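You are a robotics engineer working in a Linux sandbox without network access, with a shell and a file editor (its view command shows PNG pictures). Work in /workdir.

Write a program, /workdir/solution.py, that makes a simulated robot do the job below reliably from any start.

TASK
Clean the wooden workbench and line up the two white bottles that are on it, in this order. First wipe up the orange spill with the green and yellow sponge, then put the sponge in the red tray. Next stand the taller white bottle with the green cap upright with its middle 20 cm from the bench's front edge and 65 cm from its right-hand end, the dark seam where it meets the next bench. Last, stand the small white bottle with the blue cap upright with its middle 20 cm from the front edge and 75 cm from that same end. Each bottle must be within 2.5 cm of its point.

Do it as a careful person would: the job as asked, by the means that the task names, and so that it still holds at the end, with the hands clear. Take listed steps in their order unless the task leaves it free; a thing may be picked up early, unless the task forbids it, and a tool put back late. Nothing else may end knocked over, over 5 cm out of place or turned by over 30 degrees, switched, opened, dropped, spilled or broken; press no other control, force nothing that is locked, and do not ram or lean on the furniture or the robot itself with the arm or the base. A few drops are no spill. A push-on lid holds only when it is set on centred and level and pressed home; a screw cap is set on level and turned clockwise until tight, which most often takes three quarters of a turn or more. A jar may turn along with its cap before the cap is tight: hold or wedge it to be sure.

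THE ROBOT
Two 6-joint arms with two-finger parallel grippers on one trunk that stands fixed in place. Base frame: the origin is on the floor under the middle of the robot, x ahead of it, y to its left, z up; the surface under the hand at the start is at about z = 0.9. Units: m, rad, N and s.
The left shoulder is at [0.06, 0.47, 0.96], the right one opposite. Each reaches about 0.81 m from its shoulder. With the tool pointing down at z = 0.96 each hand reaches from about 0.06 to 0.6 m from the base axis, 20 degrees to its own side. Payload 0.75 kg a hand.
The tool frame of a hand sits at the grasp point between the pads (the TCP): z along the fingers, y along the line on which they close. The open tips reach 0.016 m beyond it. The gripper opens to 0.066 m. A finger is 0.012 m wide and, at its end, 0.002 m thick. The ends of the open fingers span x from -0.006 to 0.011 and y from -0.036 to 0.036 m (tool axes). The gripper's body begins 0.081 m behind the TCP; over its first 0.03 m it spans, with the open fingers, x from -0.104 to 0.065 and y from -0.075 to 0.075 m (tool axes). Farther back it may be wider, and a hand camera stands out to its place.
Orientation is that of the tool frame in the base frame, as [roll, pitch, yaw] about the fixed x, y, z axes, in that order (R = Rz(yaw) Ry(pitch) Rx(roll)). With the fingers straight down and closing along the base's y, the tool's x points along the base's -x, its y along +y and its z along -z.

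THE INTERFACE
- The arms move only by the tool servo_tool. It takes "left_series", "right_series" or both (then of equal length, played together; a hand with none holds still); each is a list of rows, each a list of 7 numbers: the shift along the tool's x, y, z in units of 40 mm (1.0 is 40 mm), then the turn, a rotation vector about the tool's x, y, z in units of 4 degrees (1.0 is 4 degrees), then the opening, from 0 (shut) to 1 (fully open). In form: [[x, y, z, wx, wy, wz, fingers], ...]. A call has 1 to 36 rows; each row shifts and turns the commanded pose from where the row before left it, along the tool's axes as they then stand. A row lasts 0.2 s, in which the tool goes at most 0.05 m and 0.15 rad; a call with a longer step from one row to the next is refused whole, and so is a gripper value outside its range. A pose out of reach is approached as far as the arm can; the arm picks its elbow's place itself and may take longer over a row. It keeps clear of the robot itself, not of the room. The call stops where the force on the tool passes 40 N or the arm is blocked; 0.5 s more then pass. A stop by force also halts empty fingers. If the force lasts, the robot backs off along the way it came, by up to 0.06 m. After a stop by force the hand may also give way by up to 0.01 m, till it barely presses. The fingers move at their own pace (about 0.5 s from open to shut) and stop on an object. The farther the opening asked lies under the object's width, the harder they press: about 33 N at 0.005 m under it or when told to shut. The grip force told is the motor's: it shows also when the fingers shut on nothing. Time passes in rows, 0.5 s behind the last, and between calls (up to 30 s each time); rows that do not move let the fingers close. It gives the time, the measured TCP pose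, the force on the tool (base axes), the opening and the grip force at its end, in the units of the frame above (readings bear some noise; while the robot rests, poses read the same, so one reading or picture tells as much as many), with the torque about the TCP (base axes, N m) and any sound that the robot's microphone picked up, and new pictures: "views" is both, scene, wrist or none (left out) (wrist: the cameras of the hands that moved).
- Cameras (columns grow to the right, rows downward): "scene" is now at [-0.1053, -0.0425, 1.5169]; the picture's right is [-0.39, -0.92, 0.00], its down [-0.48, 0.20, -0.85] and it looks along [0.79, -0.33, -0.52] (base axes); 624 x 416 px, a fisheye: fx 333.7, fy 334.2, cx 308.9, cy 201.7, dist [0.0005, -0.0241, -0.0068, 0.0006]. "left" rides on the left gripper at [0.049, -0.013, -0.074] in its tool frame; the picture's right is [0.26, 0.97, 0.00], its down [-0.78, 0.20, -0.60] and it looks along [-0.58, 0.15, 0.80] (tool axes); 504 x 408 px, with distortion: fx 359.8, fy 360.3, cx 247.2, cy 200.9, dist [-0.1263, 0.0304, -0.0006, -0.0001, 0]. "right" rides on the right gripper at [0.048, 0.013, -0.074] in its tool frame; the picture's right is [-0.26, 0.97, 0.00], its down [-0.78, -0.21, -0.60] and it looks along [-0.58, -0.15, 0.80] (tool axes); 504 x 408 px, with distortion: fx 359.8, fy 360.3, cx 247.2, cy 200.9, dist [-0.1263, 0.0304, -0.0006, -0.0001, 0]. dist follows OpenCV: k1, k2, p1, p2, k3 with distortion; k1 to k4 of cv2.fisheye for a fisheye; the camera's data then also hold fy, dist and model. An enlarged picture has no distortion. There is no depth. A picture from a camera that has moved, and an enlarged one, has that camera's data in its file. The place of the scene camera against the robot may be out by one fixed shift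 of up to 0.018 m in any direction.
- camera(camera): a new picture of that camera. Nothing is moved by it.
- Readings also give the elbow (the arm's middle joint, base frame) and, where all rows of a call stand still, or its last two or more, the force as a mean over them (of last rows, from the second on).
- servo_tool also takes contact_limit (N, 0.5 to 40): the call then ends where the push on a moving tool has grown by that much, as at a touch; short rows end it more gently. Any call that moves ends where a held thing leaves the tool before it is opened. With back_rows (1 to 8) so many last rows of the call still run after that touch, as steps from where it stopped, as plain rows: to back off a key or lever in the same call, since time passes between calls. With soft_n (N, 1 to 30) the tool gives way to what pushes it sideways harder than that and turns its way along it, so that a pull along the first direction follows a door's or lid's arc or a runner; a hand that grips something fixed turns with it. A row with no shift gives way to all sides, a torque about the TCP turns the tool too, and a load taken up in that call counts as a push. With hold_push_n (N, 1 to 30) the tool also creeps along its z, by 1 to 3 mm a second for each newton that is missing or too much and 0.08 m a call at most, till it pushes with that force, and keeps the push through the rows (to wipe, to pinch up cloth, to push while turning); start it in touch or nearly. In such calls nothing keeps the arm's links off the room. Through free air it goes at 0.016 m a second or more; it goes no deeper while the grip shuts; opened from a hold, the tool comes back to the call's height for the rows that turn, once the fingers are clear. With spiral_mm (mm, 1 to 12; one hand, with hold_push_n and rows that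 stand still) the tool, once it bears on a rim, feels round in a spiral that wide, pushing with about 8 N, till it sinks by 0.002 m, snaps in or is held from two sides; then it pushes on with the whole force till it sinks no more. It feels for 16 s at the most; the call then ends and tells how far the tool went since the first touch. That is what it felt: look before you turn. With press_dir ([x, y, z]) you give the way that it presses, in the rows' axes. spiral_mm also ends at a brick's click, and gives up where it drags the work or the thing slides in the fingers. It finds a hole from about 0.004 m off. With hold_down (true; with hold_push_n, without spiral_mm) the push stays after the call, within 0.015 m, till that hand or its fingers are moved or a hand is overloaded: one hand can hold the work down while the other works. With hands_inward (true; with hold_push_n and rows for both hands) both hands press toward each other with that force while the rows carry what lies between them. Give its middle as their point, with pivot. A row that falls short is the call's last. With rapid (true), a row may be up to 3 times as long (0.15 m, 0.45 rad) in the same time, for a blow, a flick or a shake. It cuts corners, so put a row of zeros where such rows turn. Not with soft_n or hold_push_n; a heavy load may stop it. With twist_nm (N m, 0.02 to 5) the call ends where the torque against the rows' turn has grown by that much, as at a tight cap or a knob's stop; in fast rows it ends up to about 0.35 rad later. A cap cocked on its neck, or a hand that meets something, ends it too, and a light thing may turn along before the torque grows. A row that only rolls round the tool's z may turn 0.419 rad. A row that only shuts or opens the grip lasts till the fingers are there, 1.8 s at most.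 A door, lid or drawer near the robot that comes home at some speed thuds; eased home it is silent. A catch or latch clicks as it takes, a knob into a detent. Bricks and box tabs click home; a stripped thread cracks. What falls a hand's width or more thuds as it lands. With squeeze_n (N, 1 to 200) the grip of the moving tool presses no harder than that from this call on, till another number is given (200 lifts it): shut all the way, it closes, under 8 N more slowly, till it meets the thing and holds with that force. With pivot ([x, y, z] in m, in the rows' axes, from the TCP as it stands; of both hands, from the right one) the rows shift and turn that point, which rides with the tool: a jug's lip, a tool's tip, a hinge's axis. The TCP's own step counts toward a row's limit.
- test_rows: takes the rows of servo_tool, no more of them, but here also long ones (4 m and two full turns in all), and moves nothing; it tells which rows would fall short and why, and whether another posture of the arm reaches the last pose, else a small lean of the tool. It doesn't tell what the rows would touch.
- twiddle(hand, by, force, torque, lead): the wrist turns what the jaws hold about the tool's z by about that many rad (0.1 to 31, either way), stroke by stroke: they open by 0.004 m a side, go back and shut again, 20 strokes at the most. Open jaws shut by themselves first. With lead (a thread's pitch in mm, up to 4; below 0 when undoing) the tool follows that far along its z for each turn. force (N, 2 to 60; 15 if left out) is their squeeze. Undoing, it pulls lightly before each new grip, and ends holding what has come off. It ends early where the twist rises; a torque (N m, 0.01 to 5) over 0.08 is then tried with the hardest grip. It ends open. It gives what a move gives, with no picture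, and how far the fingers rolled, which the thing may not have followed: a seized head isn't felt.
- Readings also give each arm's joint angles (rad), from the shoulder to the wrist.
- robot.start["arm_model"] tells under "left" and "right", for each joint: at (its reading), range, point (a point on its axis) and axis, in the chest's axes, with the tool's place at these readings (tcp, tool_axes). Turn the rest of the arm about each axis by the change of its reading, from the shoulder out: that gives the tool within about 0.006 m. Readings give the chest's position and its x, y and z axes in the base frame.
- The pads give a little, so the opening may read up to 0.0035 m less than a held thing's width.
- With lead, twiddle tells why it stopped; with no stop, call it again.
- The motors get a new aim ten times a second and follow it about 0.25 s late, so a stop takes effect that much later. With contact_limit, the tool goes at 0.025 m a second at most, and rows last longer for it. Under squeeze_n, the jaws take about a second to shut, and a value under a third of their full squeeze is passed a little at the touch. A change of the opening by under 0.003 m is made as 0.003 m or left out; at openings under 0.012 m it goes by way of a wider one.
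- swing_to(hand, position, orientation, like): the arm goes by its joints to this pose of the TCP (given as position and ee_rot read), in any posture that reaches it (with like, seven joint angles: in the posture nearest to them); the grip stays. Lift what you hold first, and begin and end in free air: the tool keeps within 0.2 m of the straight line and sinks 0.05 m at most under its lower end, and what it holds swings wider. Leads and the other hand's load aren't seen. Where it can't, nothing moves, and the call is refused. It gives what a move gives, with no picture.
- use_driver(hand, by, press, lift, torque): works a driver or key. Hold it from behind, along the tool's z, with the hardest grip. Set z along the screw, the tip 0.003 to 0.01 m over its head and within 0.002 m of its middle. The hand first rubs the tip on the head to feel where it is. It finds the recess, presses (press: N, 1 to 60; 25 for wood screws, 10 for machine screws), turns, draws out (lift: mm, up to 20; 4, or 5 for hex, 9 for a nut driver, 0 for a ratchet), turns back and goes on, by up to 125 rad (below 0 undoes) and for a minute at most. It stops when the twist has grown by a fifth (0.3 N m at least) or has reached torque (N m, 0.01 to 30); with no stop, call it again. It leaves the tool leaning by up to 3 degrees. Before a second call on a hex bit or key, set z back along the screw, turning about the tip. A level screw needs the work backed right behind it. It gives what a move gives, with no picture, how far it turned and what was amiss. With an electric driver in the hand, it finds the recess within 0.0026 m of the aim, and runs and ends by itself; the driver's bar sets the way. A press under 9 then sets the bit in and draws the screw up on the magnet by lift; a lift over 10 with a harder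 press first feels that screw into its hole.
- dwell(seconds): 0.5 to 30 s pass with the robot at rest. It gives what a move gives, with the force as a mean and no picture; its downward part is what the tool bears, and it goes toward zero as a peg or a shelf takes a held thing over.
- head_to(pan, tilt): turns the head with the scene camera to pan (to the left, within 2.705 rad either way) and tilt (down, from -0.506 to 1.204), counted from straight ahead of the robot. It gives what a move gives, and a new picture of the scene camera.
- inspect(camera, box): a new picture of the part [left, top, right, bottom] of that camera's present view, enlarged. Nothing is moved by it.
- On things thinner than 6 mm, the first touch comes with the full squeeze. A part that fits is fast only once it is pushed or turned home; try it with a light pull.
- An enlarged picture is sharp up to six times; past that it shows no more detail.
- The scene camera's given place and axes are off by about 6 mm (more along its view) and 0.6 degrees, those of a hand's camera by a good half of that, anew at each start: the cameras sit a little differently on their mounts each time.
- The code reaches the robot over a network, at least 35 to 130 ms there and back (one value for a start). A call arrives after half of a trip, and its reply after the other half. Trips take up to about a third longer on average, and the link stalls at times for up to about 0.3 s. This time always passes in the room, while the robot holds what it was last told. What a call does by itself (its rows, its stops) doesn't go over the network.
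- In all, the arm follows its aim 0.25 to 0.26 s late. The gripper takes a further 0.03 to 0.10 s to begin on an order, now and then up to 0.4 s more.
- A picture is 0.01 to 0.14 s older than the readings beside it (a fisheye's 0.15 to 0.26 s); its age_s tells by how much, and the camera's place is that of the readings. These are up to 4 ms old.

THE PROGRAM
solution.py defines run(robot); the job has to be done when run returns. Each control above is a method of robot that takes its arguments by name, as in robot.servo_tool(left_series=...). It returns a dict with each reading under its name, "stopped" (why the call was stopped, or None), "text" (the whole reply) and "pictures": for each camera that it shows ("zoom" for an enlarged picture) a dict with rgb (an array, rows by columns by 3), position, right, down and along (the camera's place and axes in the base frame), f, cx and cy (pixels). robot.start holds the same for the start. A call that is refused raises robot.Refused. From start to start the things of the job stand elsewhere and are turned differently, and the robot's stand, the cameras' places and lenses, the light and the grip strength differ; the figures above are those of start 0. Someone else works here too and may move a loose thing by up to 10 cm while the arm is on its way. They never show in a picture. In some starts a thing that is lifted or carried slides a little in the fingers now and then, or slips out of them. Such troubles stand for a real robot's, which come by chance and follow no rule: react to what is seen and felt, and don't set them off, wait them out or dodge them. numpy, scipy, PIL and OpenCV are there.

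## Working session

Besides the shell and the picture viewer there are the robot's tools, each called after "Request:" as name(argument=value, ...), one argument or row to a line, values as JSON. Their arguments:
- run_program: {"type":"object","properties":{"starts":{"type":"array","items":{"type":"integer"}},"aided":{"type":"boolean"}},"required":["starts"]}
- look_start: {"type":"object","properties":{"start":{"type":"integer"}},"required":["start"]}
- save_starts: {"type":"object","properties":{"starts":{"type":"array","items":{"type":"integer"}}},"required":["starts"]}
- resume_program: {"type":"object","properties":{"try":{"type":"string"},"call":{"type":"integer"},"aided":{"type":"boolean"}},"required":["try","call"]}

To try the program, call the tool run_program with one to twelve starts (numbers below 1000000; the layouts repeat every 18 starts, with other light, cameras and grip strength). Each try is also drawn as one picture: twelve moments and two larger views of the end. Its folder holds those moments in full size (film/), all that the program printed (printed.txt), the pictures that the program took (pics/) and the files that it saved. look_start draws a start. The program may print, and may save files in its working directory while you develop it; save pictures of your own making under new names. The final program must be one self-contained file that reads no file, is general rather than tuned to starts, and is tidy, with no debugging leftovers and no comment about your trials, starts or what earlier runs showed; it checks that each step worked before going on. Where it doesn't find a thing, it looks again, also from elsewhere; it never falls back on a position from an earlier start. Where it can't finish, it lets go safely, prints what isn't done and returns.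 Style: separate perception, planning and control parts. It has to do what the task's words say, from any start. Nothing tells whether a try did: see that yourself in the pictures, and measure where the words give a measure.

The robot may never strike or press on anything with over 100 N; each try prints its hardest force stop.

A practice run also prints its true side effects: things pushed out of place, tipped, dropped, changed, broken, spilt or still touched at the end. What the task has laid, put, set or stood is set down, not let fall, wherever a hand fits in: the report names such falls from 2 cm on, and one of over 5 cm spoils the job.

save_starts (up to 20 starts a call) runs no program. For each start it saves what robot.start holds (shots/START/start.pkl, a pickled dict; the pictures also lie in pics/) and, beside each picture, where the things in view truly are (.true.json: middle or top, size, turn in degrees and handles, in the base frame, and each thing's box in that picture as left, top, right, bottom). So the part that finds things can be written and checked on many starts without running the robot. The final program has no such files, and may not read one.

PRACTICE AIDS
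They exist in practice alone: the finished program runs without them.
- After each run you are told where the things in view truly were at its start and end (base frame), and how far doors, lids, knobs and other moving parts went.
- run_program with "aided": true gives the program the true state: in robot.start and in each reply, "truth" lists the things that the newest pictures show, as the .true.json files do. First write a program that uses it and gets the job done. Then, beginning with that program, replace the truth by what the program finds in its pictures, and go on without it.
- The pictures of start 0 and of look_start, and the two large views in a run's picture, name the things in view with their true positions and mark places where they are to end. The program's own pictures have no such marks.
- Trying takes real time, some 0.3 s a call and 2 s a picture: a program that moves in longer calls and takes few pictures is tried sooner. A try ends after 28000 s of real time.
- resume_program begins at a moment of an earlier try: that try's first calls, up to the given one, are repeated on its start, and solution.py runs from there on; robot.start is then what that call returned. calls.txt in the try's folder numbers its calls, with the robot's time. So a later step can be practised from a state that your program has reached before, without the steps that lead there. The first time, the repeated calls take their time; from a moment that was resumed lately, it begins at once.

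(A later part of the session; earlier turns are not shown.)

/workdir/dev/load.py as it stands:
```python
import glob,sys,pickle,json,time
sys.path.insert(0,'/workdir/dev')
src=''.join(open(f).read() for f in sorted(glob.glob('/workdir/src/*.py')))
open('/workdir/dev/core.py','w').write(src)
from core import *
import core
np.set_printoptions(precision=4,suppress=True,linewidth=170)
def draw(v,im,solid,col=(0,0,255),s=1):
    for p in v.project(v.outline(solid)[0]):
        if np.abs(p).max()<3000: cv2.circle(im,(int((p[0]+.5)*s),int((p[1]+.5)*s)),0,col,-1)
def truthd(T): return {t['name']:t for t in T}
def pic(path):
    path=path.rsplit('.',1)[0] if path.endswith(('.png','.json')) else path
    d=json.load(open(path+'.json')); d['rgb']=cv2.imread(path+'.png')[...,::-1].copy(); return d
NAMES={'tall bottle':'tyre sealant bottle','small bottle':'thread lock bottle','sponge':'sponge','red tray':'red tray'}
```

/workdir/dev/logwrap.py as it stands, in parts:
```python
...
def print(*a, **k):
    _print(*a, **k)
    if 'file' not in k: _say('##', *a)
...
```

Request:
run_program(
  starts=[17,1,10,15,4,7],
  aided=true,
)

```text
start 17: the program ran to its end; ended at 433 s after 400 calls; force stops 0; side effects: none; picture: runs/026_start17/film.png
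truly, at the start (base frame, m): sponge middle [0.363, -0.283, 0.916]; red tray middle [0.504, -0.294, 0.922], turned 101.0 degrees; tyre sealant bottle middle [0.473, 0.062, 0.965], turned 25.0 degrees; tyre bench top top [0.418, -0.03, 0.9], turned -90.0 degrees; thread lock bottle middle [0.287, 0.089, 0.945], turned 155.0 degrees; tube patch middle [0.35, -0.37, 0.901], turned 90.0 degrees; tube patch middle [0.37, -0.41, 0.901], turned 90.0 degrees; tube patch middle [0.35, -0.45, 0.901], turned 90.0 degrees; half-filled inner tube middle [0.45, -0.63, 0.915], turned 130.0 degrees
truly, at the end (base frame, m): sponge middle [0.376, 0.213, 0.916]; red tray middle [0.504, -0.294, 0.922], turned 101.0 degrees; tyre sealant bottle middle [0.473, 0.062, 0.965], turned 25.0 degrees; tyre bench top top [0.418, -0.03, 0.9], turned -90.0 degrees; thread lock bottle middle [0.287, 0.089, 0.945], turned 155.0 degrees; tube patch middle [0.35, -0.45, 0.901], turned 90.0 degrees; rubber mallet middle [0.595, 0.27, 0.929], turned 90.0 degrees; tube patch middle [0.37, -0.41, 0.901], turned 90.0 degrees; tube patch middle [0.35, -0.37, 0.901], turned 90.0 degrees; half-filled inner tube middle [0.45, -0.63, 0.915], turned 130.0 degrees; small tyre middle [0.501, 0.195, 0.66], turned -161.0 degrees; scooter wheel middle [0.42, 0.57, 0.925], turned -70.0 degrees; air hose middle [0.687, -0.007, 0.912]; small tyre middle [0.498, 0.195, 0.61], turned -166.0 degrees; small tyre middle [0.497, 0.425, 0.66], turned -75.0 degrees
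truly, parts that move: patch press start button slides from 0 (shut) to 3 (open) mm: -0 at the start, -0 to -0 on the way, -0 at the end; patch press power switch turns from 0 (shut) to 50 (open) degrees: -0 at the start, -0 to -0 on the way, -0 at the end; tyre inflator pressure dial turns from 0 (shut) to 120 (open) degrees: -0 at the start, -0 to -0 on the way, -0 at the end; tyre inflator fill button slides from 0 (shut) to 3 (open) mm: -0 at the start, -0 to -0 on the way, -0 at the end; compressor power switch turns from 0 (shut) to 50 (open) degrees: -0 at the start, -0 to -0 on the way, -0 at the end
Setback 0

start 1: the program ran to its end; ended at 424 s after 398 calls; force stops 0; side effects: sponge is still touched; picture: runs/026_start1/film.png
truly, at the start (base frame, m): sponge middle [0.261, 0.021, 0.916]; red tray middle [0.45, -0.18, 0.922], turned 90.0 degrees; tyre sealant bottle middle [0.428, 0.266, 0.965], turned -68.0 degrees; tyre bench top top [0.368, 0.12, 0.9], turned -90.0 degrees; thread lock bottle middle [0.323, 0.281, 0.945], turned -138.0 degrees; tube patch middle [0.3, -0.22, 0.901], turned 90.0 degrees; tube patch middle [0.32, -0.26, 0.901], turned 90.0 degrees; tube patch middle [0.3, -0.3, 0.901], turned 90.0 degrees; air hose middle [0.637, 0.143, 0.912]; rubber mallet middle [0.545, 0.42, 0.929], turned 90.0 degrees; half-filled inner tube middle [0.4, -0.48, 0.915], turned 130.0 degrees
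truly, at the end (base frame, m): sponge middle [0.312, -0.05, 0.931]; red tray middle [0.45, -0.18, 0.922], turned 90.0 degrees; tyre sealant bottle middle [0.428, 0.266, 0.965], turned -68.0 degrees; tyre bench top top [0.368, 0.12, 0.9], turned -90.0 degrees; thread lock bottle middle [0.323, 0.281, 0.945], turned -138.0 degrees; tube patch middle [0.3, -0.22, 0.901], turned 90.0 degrees; tube patch middle [0.32, -0.26, 0.901], turned 90.0 degrees; tube patch middle [0.3, -0.3, 0.901], turned 90.0 degrees; half-filled inner tube middle [0.4, -0.48, 0.915], turned 130.0 degrees; half-filled inner tube middle [0.36, -0.75, 0.915], turned 130.0 degrees; small tyre middle [0.452, -0.102, 0.61], turned 115.0 degrees; air hose middle [0.637, 0.143, 0.912]; patch press power switch middle [0.58, -0.555, 0.924], turned to -0.0 degrees (shut 0.0, open 50.0); patch press start button middle [0.593, -0.5, 0.93], slid to -0.0 (shut 0.0, open 0.003); small tyre middle [0.451, -0.105, 0.56], turned 161.0 degrees; air chuck middle [0.71, 0.015, 0.957], turned -90.0 degrees
truly, parts that move: patch press power switch turns from 0 (shut) to 50 (open) degrees: -0 at the start, -0 to -0 on the way, -0 at the end; patch press start button slides from 0 (shut) to 3 (open) mm: -0 at the start, -0 to -0 on the way, -0 at the end; tyre inflator vent button slides from 0 (shut) to 3 (open) mm: -0 at the start, -0 to -0 on the way, -0 at the end
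toppling
Setback 9

start 10: the program ran to its end; ended at 464 s after 416 calls; force stops 0; side effects: none; picture: runs/026_start10/film.png
truly, at the start (base frame, m): sponge middle [0.405, -0.148, 0.916]; red tray middle [0.447, -0.337, 0.922], turned 167.0 degrees; tyre sealant bottle middle [0.441, 0.126, 0.965], turned 99.0 degrees; tyre bench top top [0.368, 0.02, 0.9], turned -90.0 degrees; thread lock bottle middle [0.261, 0.155, 0.945], turned -34.0 degrees; tube patch middle [0.3, -0.32, 0.901], turned 90.0 degrees; tube patch middle [0.32, -0.36, 0.901], turned 90.0 degrees; tube patch middle [0.3, -0.4, 0.901], turned 90.0 degrees; air hose middle [0.637, 0.043, 0.912]; half-filled inner tube middle [0.4, -0.58, 0.915], turned 130.0 degrees; air chuck middle [0.71, -0.085, 0.957], turned -90.0 degrees
truly, at the end (base frame, m): sponge middle [0.459, -0.345, 0.92]; red tray middle [0.441, -0.33, 0.922], turned 160.0 degrees; tyre sealant bottle middle [0.441, 0.126, 0.965], turned 99.0 degrees; tyre bench top top [0.368, 0.02, 0.9], turned -90.0 degrees; thread lock bottle middle [0.261, 0.155, 0.945], turned -34.0 degrees; tube patch middle [0.317, -0.359, 0.901], turned 92.0 degrees; tube patch middle [0.3, -0.32, 0.901], turned 90.0 degrees; tube patch middle [0.3, -0.4, 0.901], turned 90.0 degrees; half-filled inner tube middle [0.4, -0.58, 0.915], turned 130.0 degrees; patch press start button middle [0.593, -0.6, 0.93], slid to -0.0 (shut 0.0, open 0.003); scooter wheel middle [0.37, 0.62, 0.925], turned -70.0 degrees; patch press power switch middle [0.58, -0.655, 0.924], turned to -0.0 degrees (shut 0.0, open 50.0); rubber mallet middle [0.545, 0.32, 0.929], turned 90.0 degrees; air chuck middle [0.71, -0.085, 0.957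], turned -90.0 degrees; small tyre middle [0.448, -0.436, 0.61], turned -59.0 degrees; bead breaker lever middle [0.798, -0.3, 1.225], turned to -0.0 degrees (shut 0.0, open 70.0)
truly, parts that move: patch press start button slides from 0 (shut) to 3 (open) mm: -0 at the start, -0 to -0 on the way, -0 at the end; patch press power switch turns from 0 (shut) to 50 (open) degrees: -0 at the start, -0 to -0 on the way, -0 at the end; tyre inflator vent button slides from 0 (shut) to 3 (open) mm: -0 at the start, -0 to -0 on the way, -0 at the end; tyre inflator fill button slides from 0 (shut) to 3 (open) mm: -0 at the start, -0 to -0 on the way, -0 at the end; bead breaker lever turns from 0 (shut) to 70 (open) degrees: -0 at the start, -0 to -0 on the way, -0 at the end

start 15: the program ran to its end; ended at 358 s after 388 calls; force stops 0; side effects: sponge was let fall 2 cm into its place; picture: runs/026_start15/film.png
truly, at the start (base frame, m): sponge middle [0.313, -0.24, 0.916]; red tray middle [0.457, -0.224, 0.922], turned 85.0 degrees; tyre sealant bottle middle [0.474, 0.118, 0.965], turned -84.0 degrees; tyre bench top top [0.368, 0.02, 0.9], turned -90.0 degrees; thread lock bottle middle [0.39, 0.141, 0.945], turned -27.0 degrees; tube patch middle [0.3, -0.32, 0.901], turned 90.0 degrees; tube patch middle [0.32, -0.36, 0.901], turned 90.0 degrees; tube patch middle [0.3, -0.4, 0.901], turned 90.0 degrees; air hose middle [0.637, 0.043, 0.912]; air chuck middle [0.71, -0.085, 0.957], turned -90.0 degrees
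truly, at the end (base frame, m): sponge middle [0.462, -0.256, 0.92]; red tray middle [0.453, -0.225, 0.922], turned 86.0 degrees; tyre sealant bottle middle [0.474, 0.118, 0.965], turned -84.0 degrees; tyre bench top top [0.368, 0.02, 0.9], turned -90.0 degrees; thread lock bottle middle [0.39, 0.141, 0.945], turned -27.0 degrees; tube patch middle [0.3, -0.32, 0.901], turned 90.0 degrees; tube patch middle [0.32, -0.36, 0.901], turned 90.0 degrees; tube patch middle [0.3, -0.4, 0.901], turned 90.0 degrees; air chuck middle [0.71, -0.085, 0.957], turned -90.0 degrees; scooter wheel middle [0.37, 0.62, 0.925], turned -70.0 degrees; air hose middle [0.637, 0.043, 0.912]; rubber mallet middle [0.545, 0.32, 0.929], turned 90.0 degrees; tyre inflator vent button middle [0.78, -0.005, 0.991], slid to -0.0 (shut 0.0, open 0.003); half-filled inner tube middle [0.4, -0.58, 0.915], turned 130.0 degrees; bead breaker lever middle [0.798, -0.3, 1.225], turned to -0.0 degrees (shut 0.0, open 70.0); tyre inflator fill button middle [0.78, 0.045, 0.991], slid to -0.0 (shut 0.0, open 0.003)
truly, parts that move: patch press start button slides from 0 (shut) to 3 (open) mm: -0 at the start, -0 to -0 on the way, -0 at the end; patch press power switch turns from 0 (shut) to 50 (open) degrees: -0 at the start, -0 to -0 on the way, -0 at the end; bead breaker lever turns from 0 (shut) to 70 (open) degrees: -0 at the start, -0 to -0 on the way, -0 at the end; tyre inflator vent button slides from 0 (shut) to 3 (open) mm: -0 at the start, -0 to -0 on the way, -0 at the end; tyre inflator fill button slides from 0 (shut) to 3 (open) mm: -0 at the start, -0 to -0 on the way, -0 at the end
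Setback 0 
Setback 1 
Setback 2 
toppling
Setback 3 the hand's camera does not see the sponge where it was
toppling
Setback 4 the hand's camera does not see the sponge where it was
toppling
Setback 5 the hand's camera does not see the sponge where it was
toppling
Setback 6 the hand's camera does not see the sponge where it was
toppling
Setback 7 the hand's camera does not see the sponge where it was
toppling
Setback 8 the hand's camera does not see the sponge where it was
toppling
Setback 9 the hand's camera does not see the sponge where it was
toppling
Setback 10 the hand's camera does not see the sponge where it was
toppling

start 4: the program ran to its end; ended at 444 s after 403 calls; force stops 0; side effects: none; picture: runs/026_start4/film.png
truly, at the start (base frame, m): sponge middle [0.324, -0.212, 0.916]; red tray middle [0.468, -0.333, 0.922], turned 180.0 degrees; tyre sealant bottle middle [0.426, 0.131, 0.965], turned -106.0 degrees; tyre bench top top [0.368, 0.02, 0.9], turned -90.0 degrees; thread lock bottle middle [0.365, 0.122, 0.945], turned -98.0 degrees; tube patch middle [0.3, -0.32, 0.901], turned 90.0 degrees; tube patch middle [0.32, -0.36, 0.901], turned 90.0 degrees; tube patch middle [0.3, -0.4, 0.901], turned 90.0 degrees; air hose middle [0.637, 0.043, 0.912]; half-filled inner tube middle [0.4, -0.58, 0.915], turned 130.0 degrees; air chuck middle [0.71, -0.085, 0.957], turned -90.0 degrees
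truly, at the end (base frame, m): sponge middle [0.483, -0.337, 0.92]; red tray middle [0.463, -0.344, 0.922], turned -180.0 degrees; tyre sealant bottle middle [0.426, 0.131, 0.965], turned -106.0 degrees; tyre bench top top [0.368, 0.02, 0.9], turned -90.0 degrees; thread lock bottle middle [0.365, 0.122, 0.945], turned -98.0 degrees; tube patch middle [0.32, -0.36, 0.901], turned 90.0 degrees; tube patch middle [0.3, -0.32, 0.901], turned 90.0 degrees; tube patch middle [0.3, -0.4, 0.901], turned 90.0 degrees; half-filled inner tube middle [0.4, -0.58, 0.915], turned 130.0 degrees; patch press start button middle [0.593, -0.6, 0.93], slid to -0.0 (shut 0.0, open 0.003); scooter wheel middle [0.37, 0.62, 0.925], turned -70.0 degrees; patch press power switch middle [0.58, -0.655, 0.924], turned to -0.0 degrees (shut 0.0, open 50.0); air chuck middle [0.71, -0.085, 0.957], turned -90.0 degrees; rubber mallet middle [0.545, 0.32, 0.929], turned 90.0 degrees; bead breaker lever middle [0.798, -0.3, 1.225], turned to -0.0 degrees (shut 0.0, open 70.0); small tyre middle [0.448, -0.436, 0.61], turned -59.0 degrees
truly, parts that move: patch press start button slides from 0 (shut) to 3 (open) mm: -0 at the start, -0 to -0 on the way, -0 at the end; patch press power switch turns from 0 (shut) to 50 (open) degrees: -0 at the start, -0 to -0 on the way, -0 at the end; bead breaker lever turns from 0 (shut) to 70 (open) degrees: -0 at the start, -0 to -0 on the way, -0 at the end

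start 7: the program ran to its end; ended at 453 s after 406 calls; force stops 0; side effects: none; picture: runs/026_start7/film.png
truly, at the start (base frame, m): sponge middle [0.3, -0.16, 0.916]; red tray middle [0.454, -0.326, 0.922], turned -70.0 degrees; tyre sealant bottle middle [0.426, 0.099, 0.965], turned 60.0 degrees; tyre bench top top [0.368, 0.02, 0.9], turned -90.0 degrees; thread lock bottle middle [0.304, 0.106, 0.945], turned -68.0 degrees; tube patch middle [0.3, -0.32, 0.901], turned 90.0 degrees; tube patch middle [0.32, -0.36, 0.901], turned 90.0 degrees; tube patch middle [0.3, -0.4, 0.901], turned 90.0 degrees; half-filled inner tube middle [0.4, -0.58, 0.915], turned 130.0 degrees; air hose middle [0.637, 0.043, 0.912]; air chuck middle [0.71, -0.085, 0.957], turned -90.0 degrees
truly, at the end (base frame, m): sponge middle [0.452, -0.329, 0.92]; red tray middle [0.451, -0.329, 0.922], turned -70.0 degrees; tyre sealant bottle middle [0.426, 0.099, 0.965], turned 60.0 degrees; tyre bench top top [0.368, 0.02, 0.9], turned -90.0 degrees; thread lock bottle middle [0.304, 0.106, 0.945], turned -68.0 degrees; tube patch middle [0.32, -0.36, 0.901], turned 90.0 degrees; tube patch middle [0.3, -0.32, 0.901], turned 90.0 degrees; tube patch middle [0.3, -0.4, 0.901], turned 90.0 degrees; half-filled inner tube middle [0.4, -0.58, 0.915], turned 130.0 degrees; scooter wheel middle [0.37, 0.62, 0.925], turned -70.0 degrees; patch press start button middle [0.593, -0.6, 0.93], slid to -0.0 (shut 0.0, open 0.003); patch press power switch middle [0.58, -0.655, 0.924], turned to -0.0 degrees (shut 0.0, open 50.0); air chuck middle [0.71, -0.085, 0.957], turned -90.0 degrees; rubber mallet middle [0.545, 0.32, 0.929], turned 90.0 degrees; small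 tyre middle [0.448, -0.436, 0.61], turned -59.0 degrees; small tyre middle [0.452, -0.202, 0.61], turned 115.0 degrees
truly, parts that move: patch press start button slides from 0 (shut) to 3 (open) mm: -0 at the start, -0 to -0 on the way, -0 at the end; patch press power switch turns from 0 (shut) to 50 (open) degrees: -0 at the start, -0 to -0 on the way, -0 at the end; bead breaker lever turns from 0 (shut) to 70 (open) degrees: -0 at the start, -0 to -0 on the way, -0 at the end
```

```bash
cd /workdir; for f in runs/026*/trials.txt; do echo $f; cat $f; done
```

```text
runs/026_start1/trials.txt
44 B slow [17/16 see None] [17/16 see None] mv 7 tray 0
109 B fast [0/0 see 2,1] [10/9 see 10,-3] mv 6 tray 0
152 B slow [0/0 see 2,1] [13/12 see 13,-2] mv 7 tray 0
196 B slow [0/0 see 2,1] [0/0 see -1,0] mv 1 tray 0
230 B fast [0/0 see 1,1] [11/10 see 14,-4] 0/0 1/2 7/11 [0/0 see -2,0] mv 12 tray 0
274 B slow [0/0 see 2,1] [10/11 see 9,-3] mv 7 tray 0
318 B slow [0/0 see 1,1] [0/0 see -1,0] mv 17 tray 0
355 B fast [0/0 see 3,-3] [10/9 see 1,1] mv 5 tray 0
runs/026_start10/trials.txt
44 B slow [0/0 see 0,0] [0/0 see -1,0] mv 3 tray 0
81 B slow [0/0 see 0,0] [15/13 see 30,12] 0/0 2/5 10/14 [0/0 see -3,-1] mv 18 tray 0
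126 B fast [0/0 see 0,0] [0/0 see -1,0] mv 2 tray 0
158 B slow [0/0 see 1,0] [0/0 see -1,0] mv 10 tray 0
192 B slow [0/0 see 1,-1] [0/0 see -1,0] mv 3 tray 0
224 B fast [0/0 see 1,0] [0/0 see -1,0] mv 3 tray 0
256 B slow [0/0 see 0,0] [0/0 see -1,0] mv 3 tray 0
291 T slow [0/0 see -1,0] [0/0 see -1,0] mv 2 tray 0
326 T fast [0/0 see 1,-1] [0/0 see -1,-1] mv 4 tray 0
363 T slow [0/0 see 1,0] [24/4 see 27,9] 0/0 0/0 15/11 [0/0 see -4,0] mv 18 tray 22
410 T slow [0/0 see 1,0] [0/0 see 0,0] mv 4 tray 2
runs/026_start15/trials.txt
45 B fast [0/0 see 1,-4] [0/0 see 1,-4] mv 3 tray 0
94 B fast [0/0 see 1,-4] [0/0 see 0,-5] mv 3 tray 0
142 B fast [0/0 see 2,2] [37/23 see None] mv 7 tray 0
337 T slow [0/0 see -1,-12] [0/0 see 0,-10] mv 7 tray 0
374 T slow [0/0 see 1,0] [18/1 see 19,-2] 0/0 0/0 0/0 [0/0 see -2,0] mv 20 tray 0
runs/026_start17/trials.txt
43 B fast [0/0 see 7,-2] [0/0 see -1,-2] mv 6 tray 0
86 B slow [0/0 see 0,0] [0/0 see 0,0] mv 4 tray 0
128 B fast [0/0 see 5,-4] [0/0 see -5,1] mv 1 tray 0
163 B slow [0/0 see 1,0] [0/0 see 0,0] mv 4 tray 0
196 B slow [0/0 see 2,-1] [0/0 see -2,0] mv 4 tray 0
229 B fast [0/0 see 1,0] [0/0 see -1,0] mv 3 tray 0
263 B slow [0/0 see 4,-4] [0/0 see -4,0] mv 3 tray 0
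296 B slow [0/0 see 1,0] [0/0 see 0,0] mv 2 tray 0
329 B fast [0/0 see 2,-1] [0/0 see -1,0] mv 3 tray 0
361 B slow [0/0 see 4,7] [0/0 see -3,1] mv 3 tray 0
394 B slow [0/0 see 2,-1] [0/0 see -2,0] mv 2 tray 0
runs/026_start4/trials.txt
40 B slow [0/0 see 0,0] [0/0 see 0,0] mv 5 tray 0
73 B slow [0/0 see 0,0] [0/0 see 0,0] mv 5 tray 0
106 B fast [0/0 see 1,-1] [0/0 see -1,0] mv 15 tray 0
138 B slow [0/0 see 0,0] [0/0 see -1,0] mv 6 tray 0
171 B slow [0/0 see -1,0] [0/0 see 0,0] mv 3 tray 0
205 B fast [0/0 see 1,0] [12/11 see 22,18] 0/0 1/2 9/16 [0/0 see 0,-1] mv 9 tray 0
252 B slow [0/0 see 3,-3] [0/0 see -3,-1] mv 4 tray 0
288 T slow [0/0 see 1,-1] [0/0 see -1,0] mv 3 tray 0
324 T fast [0/0 see 4,-4] [0/0 see -5,0] mv 1 tray 0
361 T slow [0/0 see 6,-5] [0/0 see -6,0] mv 2 tray 0
397 T slow [0/0 see 1,1] [0/0 see -1,1] mv 2 tray 0
runs/026_start7/trials.txt
40 B slow [0/0 see 1,-1] [0/0 see -1,0] mv 17 tray 0
82 B slow [0/0 see 2,1] [0/0 see -2,0] mv 1 tray 0
116 B fast [0/0 see 1,0] [0/0 see -2,0] mv 3 tray 0
149 B slow [0/0 see 1,-1] [0/0 see -1,0] mv 2 tray 0
186 B slow [0/0 see -3,0] [0/0 see 3,0] mv 2 tray 0
224 B fast [0/0 see 1,0] [0/0 see -1,0] mv 4 tray 0
256 B slow [0/0 see 0,0] [0/0 see -1,0] mv 5 tray 0
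294 T slow [0/0 see 6,9] [0/0 see -7,1] mv 1 tray 0
330 T fast [0/0 see 1,0] [0/0 see -1,0] mv 0 tray 0
364 T slow [0/0 see 1,0] [0/0 see -1,0] mv 1 tray 0
400 T slow [0/0 see 11,10] [0/0 see -10,0] mv 1 tray 0
```

```bash
cd /workdir; python3 - <<'EOF'
import pickle,numpy as np
for r in (1,10,15,17,4,7):
    s=pickle.load(open(f'runs/026_start{r}/sights.pkl','rb')); g={x['n']:x['gap'] for x in s}
    log=open(f'runs/026_start{r}/log.txt').read().split('\n')
    out=[]
    for l in open(f'runs/026_start{r}/trials.txt'):
        n=int(l.split()[0]); st=l.split('[')[2].split()[0]
        side=[x for x in log if x.startswith(f'{n+1} ')][0].split()[3][0]
        out.append(f"{side}{g.get(n+2,0)*1000:.1f}/{g.get(n+4,0)*1000:.1f}{'*' if st!='0/0' else ''}")
    print(r,*out, '| all',np.round(np.percentile(np.array(list(g.values()))*1000,[0,10,50,90,100]),1))
EOF
sed -n 24,52p runs/026_start1/log.txt | cut -c1-175 | sed 's/, /,/g'
```

```text
1 r66.0/0.0* l65.6/65.6* l66.0/0.0* l66.0/0.0 l66.0/66.0* l66.0/0.0* l65.8/0.0 l66.0/66.0* | all [65.6 65.8 66.  66.  66. ]
10 r65.7/0.0 r65.5/0.0* r65.7/65.7 r65.5/0.0 r66.0/0.0 r66.0/66.0 r65.5/0.0 r66.0/0.0 r66.0/66.0 r66.0/0.0* r65.8/0.0 | all [65.5 65.5 66.  66.  66. ]
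15 r66.0/66.0 r65.6/65.6 r65.6/65.6* r65.6/0.0 r65.6/0.0* | all [65.6 65.6 65.6 66.  66. ]
17 r65.1/65.6 r65.9/0.0 l65.9/65.9 l65.9/0.0 l65.9/0.0 l65.9/65.9 l65.9/0.0 l65.9/0.0 l65.9/65.9 l65.9/0.0 l65.9/0.0 | all [65.1 65.9 65.9 65.9 65.9]
4 r65.9/0.0 r65.9/0.0 r65.5/65.5 r65.9/0.0 r65.5/0.0 r65.5/65.5* r65.5/0.0 r65.5/0.0 r65.9/65.9 r65.9/0.0 r65.9/0.0 | all [65.5 65.5 65.9 65.9 65.9]
7 r66.0/0.0 l66.0/0.0 l66.0/66.0 l66.0/0.0 l65.4/65.7 r66.0/66.0 r65.7/0.0 r66.0/0.0 r65.7/65.7 r66.0/0.0 r66.0/0.0 | all [65.4 65.7 66.  66.  66. ]
21 ser move<move r3 t21 p[0.242,0.038,0.971] F[-2.7,-19.5,-3.6] g0.066/0.1
22 ser move<move r4 t23 p[0.242,0.041,0.961] F[0.7,4.1,7.1] g0.066/0.0 | spong [0.261,0.021,0.916] 0.933
23 ser move<move r3 t24 p[0.24,0.039,0.952] F[1.1,2.1,6.7] g0.066/0.1 | spong [0.259,0.021,0.919] 0.94
24 ser move<move r1 t25 p[0.24,0.039,0.95] F[-1.0,0.8,5.0] g0.066/0.1 | spong [0.258,0.021,0.92] 0.944
25 ser straddle<reach_for r3 t26 p[0.248,0.036,0.949] F[-3.2,5.5,8.9] g0.066/0.2 | spong [0.263,0.019,0.917] 0.937
26 ser straddle<reach_for r3 t27 p[0.255,0.031,0.944] F[-7.7,-14.2,1.1] g0.066/0.0 | spong [0.266,0.014,0.918] 0.941
27 ser straddle<reach_for r3 t28 p[0.261,0.034,0.944] F[-7.5,-16.4,0.4] g0.066/0.0 | spong [0.268,0.015,0.917] 0.935
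28 ser straddle<reach_for r4 t30 p[0.265,0.033,0.943] F[-8.1,-14.7,1.1] g0.066/0.1
29 ser straddle<reach_for r4 t31 p[0.269,0.034,0.938] F[-8.2,-15.3,-0.2] g0.066/0.1 | spong [0.268,0.015,0.917] 0.936
30 cam view<sight | spong [0.268,0.016,0.917] 0.936
    sight sponge tool-axes shift [2.7,2.8,-3.1] turn [3.7,1.3,3.7] in-tool [16.7,2.8,18.3] corr [9.1,-4.1,-7.4] [-2.4,0.3,6.8]
31 ser move<move r4 t33 p[0.269,0.034,0.93] F[-0.2,4.7,9.4] g0.066/0.1 | spong [0.268,0.016,0.918] 0.94
32 ser move<move r2 t34 p[0.268,0.032,0.923] F[-2.3,3.4,8.4] g0.066/0.0 | spong [0.266,0.016,0.922] 0.949
33 ser set_fingers<grip r2 t35 p[0.268,0.031,0.922] F[-3.6,-0.5,6.0] g0.030/9.3 | spong [0.269,0.014,0.925] 0.956
34 ser rise<take r2 t36 p[0.267,0.027,0.925] F[-4.5,-4.7,-1.5] g0.029/9.0 | spong [0.269,0.011,0.928] 0.96
35 ser rise<take r2 t37 p[0.268,0.026,0.931] F[-1.4,-2.4,-8.5] g0.029/7.5 | spong [0.269,0.009,0.931] 0.965
36 ser rise<take r2 t38 p[0.269,0.024,0.938] F[-1.7,-1.0,-9.3] g0.029/5.7 | spong [0.271,0.007,0.935] 0.969
37 ser move<move r4 t40 p[0.305,-0.003,0.947] F[9.7,17.8,-0.8] g0.029/4.9 | spong [0.309,-0.018,0.945] 0.984
38 ser move<move r3 t41 p[0.32,-0.028,0.945] F[2.4,4.2,-2.5] g0.028/5.0 | spong [0.324,-0.042,0.944] 0.984
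39 ser lower<set_down r2 t42 p[0.323,-0.025,0.946] F[5.4,5.0,4.4] g0.028/4.3 | spong [0.327,-0.039,0.944] 0.985
40 ser lower<set_down r3 t43 p[0.321,-0.026,0.944] F[-4.7,-6.3,1.4] g0.028/4.0 | spong [0.325,-0.04,0.942] 0.983
41 ser lower<set_down r3 t44 p[0.319,-0.026,0.935] F[-8.4,-12.8,-0.9] g0.028/5.0 | spong [0.324,-0.039,0.935] 0.974
42 ser lower<set_down r3 t45 p[0.321,-0.024,0.934] F[2.4,2.7,7.6] g0.028/5.2 | spong [0.325,-0.037,0.934] 0.972
43 ser lower<set_down r3 t46 p[0.32,-0.024,0.93] F[3.4,4.4,9.3] g0.028/5.4 | spong [0.325,-0.038,0.931] 0.968
44 ser lower<set_down r3 t48 p[0.319,-0.025,0.925] F[-4.7,-4.6,6.0] g0.028/5.1 | spong [0.324,-0.038,0.929] 0.965
45 ser set_fingers<let_go r2 t49 p[0.319,-0.026,0.92] F[-1.5,-0.1,3.6] g0.066/0.0 | spong [0.317,-0.038,0.933] 0.965
46 cam view<sight
    sight sponge NONE
47 ser rise<leave_sponge r5 t51 p[0.317,-0.03,0.938] F[-1.6,-1.3,-9.1] g0.066/0.1
```

```bash
cd /workdir; cat dev/sv.py; grep -n "survey {\|sight sponge\|##" runs/026_start15/log.txt | sed -n 18,36p | cut -c1-190 | sed 's/, /,/g'; sed -n '/^142 /,/^152 /p' runs/026_start15/log.txt | cut -c1-170 | sed 's/, /,/g'
```

```text
from load import *
# usage: sv.py run_start idx... : draws wrist sightings (red: fit, blue: expected)
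TH={t.name:t for t in THINGS}
def load_sight(e):
    v=View(e['pic']); return v,TH[e['thing']],Pose(*e['expected']),Pose(*e['hand']),e['gap'],e['search']
if __name__=='__main__':
    ims=[]
    for a in sys.argv[1:]:
        d,ns=a.split(':'); S=pickle.load(open(f'/workdir/runs/{d}/sights.pkl','rb'))
        for e in S:
            if str(e['n']) not in ns.split(','): continue
            v,th,ex,hand,gap,search=load_sight(e); seen=sight_from_hand(v,th,ex,hand,gap,search); im=v.rgb[...,::-1].copy()
            for solid,_ in th.parts(v.colours):
                draw(v,im,ex.apply(solid),(255,0,0))
                if seen: draw(v,im,seen.apply(solid))
            cv2.putText(im,f"{d} {e['n']}",(4,14),0,0.45,(0,255,255),1); ims.append(im)
            print(d,e['n'],seen and np.round(hand.inverse().apply(seen.position)*1000,1))
    c=min(3,len(ims))
    while len(ims)%c: ims.append(ims[0]*0)
    cv2.imwrite('/workdir/dev/v.png',np.vstack([np.hstack(ims[i:i+c]) for i in range(0,len(ims),c)]))
143:    sight sponge tool-axes shift [2.3,0.3,-1.6] turn [-1.2,0.2,-0.5] in-tool [16.8,0.3,21.1] corr [-4.3,-4.8,0.8] [2.8,-0.3,-0.5]
149:## Setback 2 
164:    sight sponge tool-axes shift [9.7,-1.3,-4.1] turn [-2.7,1.7,-0.1] in-tool [16.8,-1.2,11.3] corr [-4.3,-4.8,0.8] [2.8,-0.3,-0.5]
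167:    sight sponge NONE
179:    survey {'small': ([0.392,0.141],0),'tall ': ([0.475,0.118],0),'red t': ([0.459,-0.225],0),'spong': ([0.297,-0.547],90)} corner [0.22,-0.7294]
180:## toppling
185:    sight sponge tool-axes shift [-2.6,0.4,-1.8] turn [8.7,-0.9,-12.0] in-tool [9.1,-0.1,100.8] corr [0.0,0.0,0.0] [0.0,0.0,0.0]
186:## Setback 3 the hand's camera does not see the sponge where it was
198:    survey {'small': ([0.392,0.141],0),'tall ': ([0.475,0.118],0),'red t': ([0.459,-0.225],0),'spong': ([0.298,-0.548],90)} corner [0.22,-0.7294]
199:## toppling
204:    sight sponge tool-axes shift [24.3,4.6,0.2] turn [2.0,1.7,-8.3] in-tool [25.9,4.8,106.3] corr [0.0,0.0,0.0] [0.0,0.0,0.0]
208:    sight sponge NONE
209:## Setback 4 the hand's camera does not see the sponge where it was
220:    survey {'small': ([0.392,0.141],0),'tall ': ([0.475,0.118],0),'red t': ([0.459,-0.225],0),'spong': ([0.298,-0.548],90)} corner [0.22,-0.7294]
221:## toppling
226:    sight sponge tool-axes shift [-1.8,1.1,-2.2] turn [8.0,-0.8,-12.1] in-tool [10.4,1.1,101.3] corr [0.0,0.0,0.0] [0.0,0.0,0.0]
227:## Setback 5 the hand's camera does not see the sponge where it was
239:    survey {'small': ([0.392,0.141],0),'tall ': ([0.475,0.118],0),'red t': ([0.459,-0.225],0),'spong': ([0.297,-0.547],90)} corner [0.22,-0.7294]
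240:## toppling
142 ser lower<set_down r3 t160 p[0.3,-0.144,0.932] F[-4.1,-3.6,2.4] g0.030/10.0 | spong [0.306,-0.15,0.919] 0.937
143 ser set_fingers<let_go r2 t162 p[0.3,-0.144,0.932] F[-3.8,-4.0,-1.4] g0.066/0.2 | spong [0.305,-0.151,0.916] 0.932
144 cam view<sight
    sight sponge tool-axes shift [9.7,-1.3,-4.1] turn [-2.7,1.7,-0.1] in-tool [16.8,-1.2,11.3] corr [-4.3,-4.8,0.8] [2.8,-0.3,-0.5]
145 ser leave_sponge<leave r2 t163 p[0.299,-0.147,0.971] F[-2.1,-0.3,-8.7] g0.066/0.2 | spong [0.3,-0.154,0.952] 0.991
146 cam view<sight | spong [0.3,-0.154,0.953] 0.992
    sight sponge NONE
147 ser park<clear_hands r6 t165 p[0.334,-0.145,1.059] F[-19.1,-16.8,-11.4] g0.066/0.6 | spong [0.335,-0.151,1.04] 1.078
148 ser park<clear_hands r3 t166 p[0.335,-0.143,1.087] F[-23.9,-19.9,-17.6] g0.066/0.1 | spong [0.337,-0.149,1.068] 1.106
149 ser park<clear_hands r25 t172 p[0.267,-0.522,1.151] F[-8.7,3.7,-10.3] g0.066/0.0 | spong [0.28,-0.527,0.948] 0.995
150 ins zoom<survey
151 ins zoom<survey
152 ins zoom<survey
```

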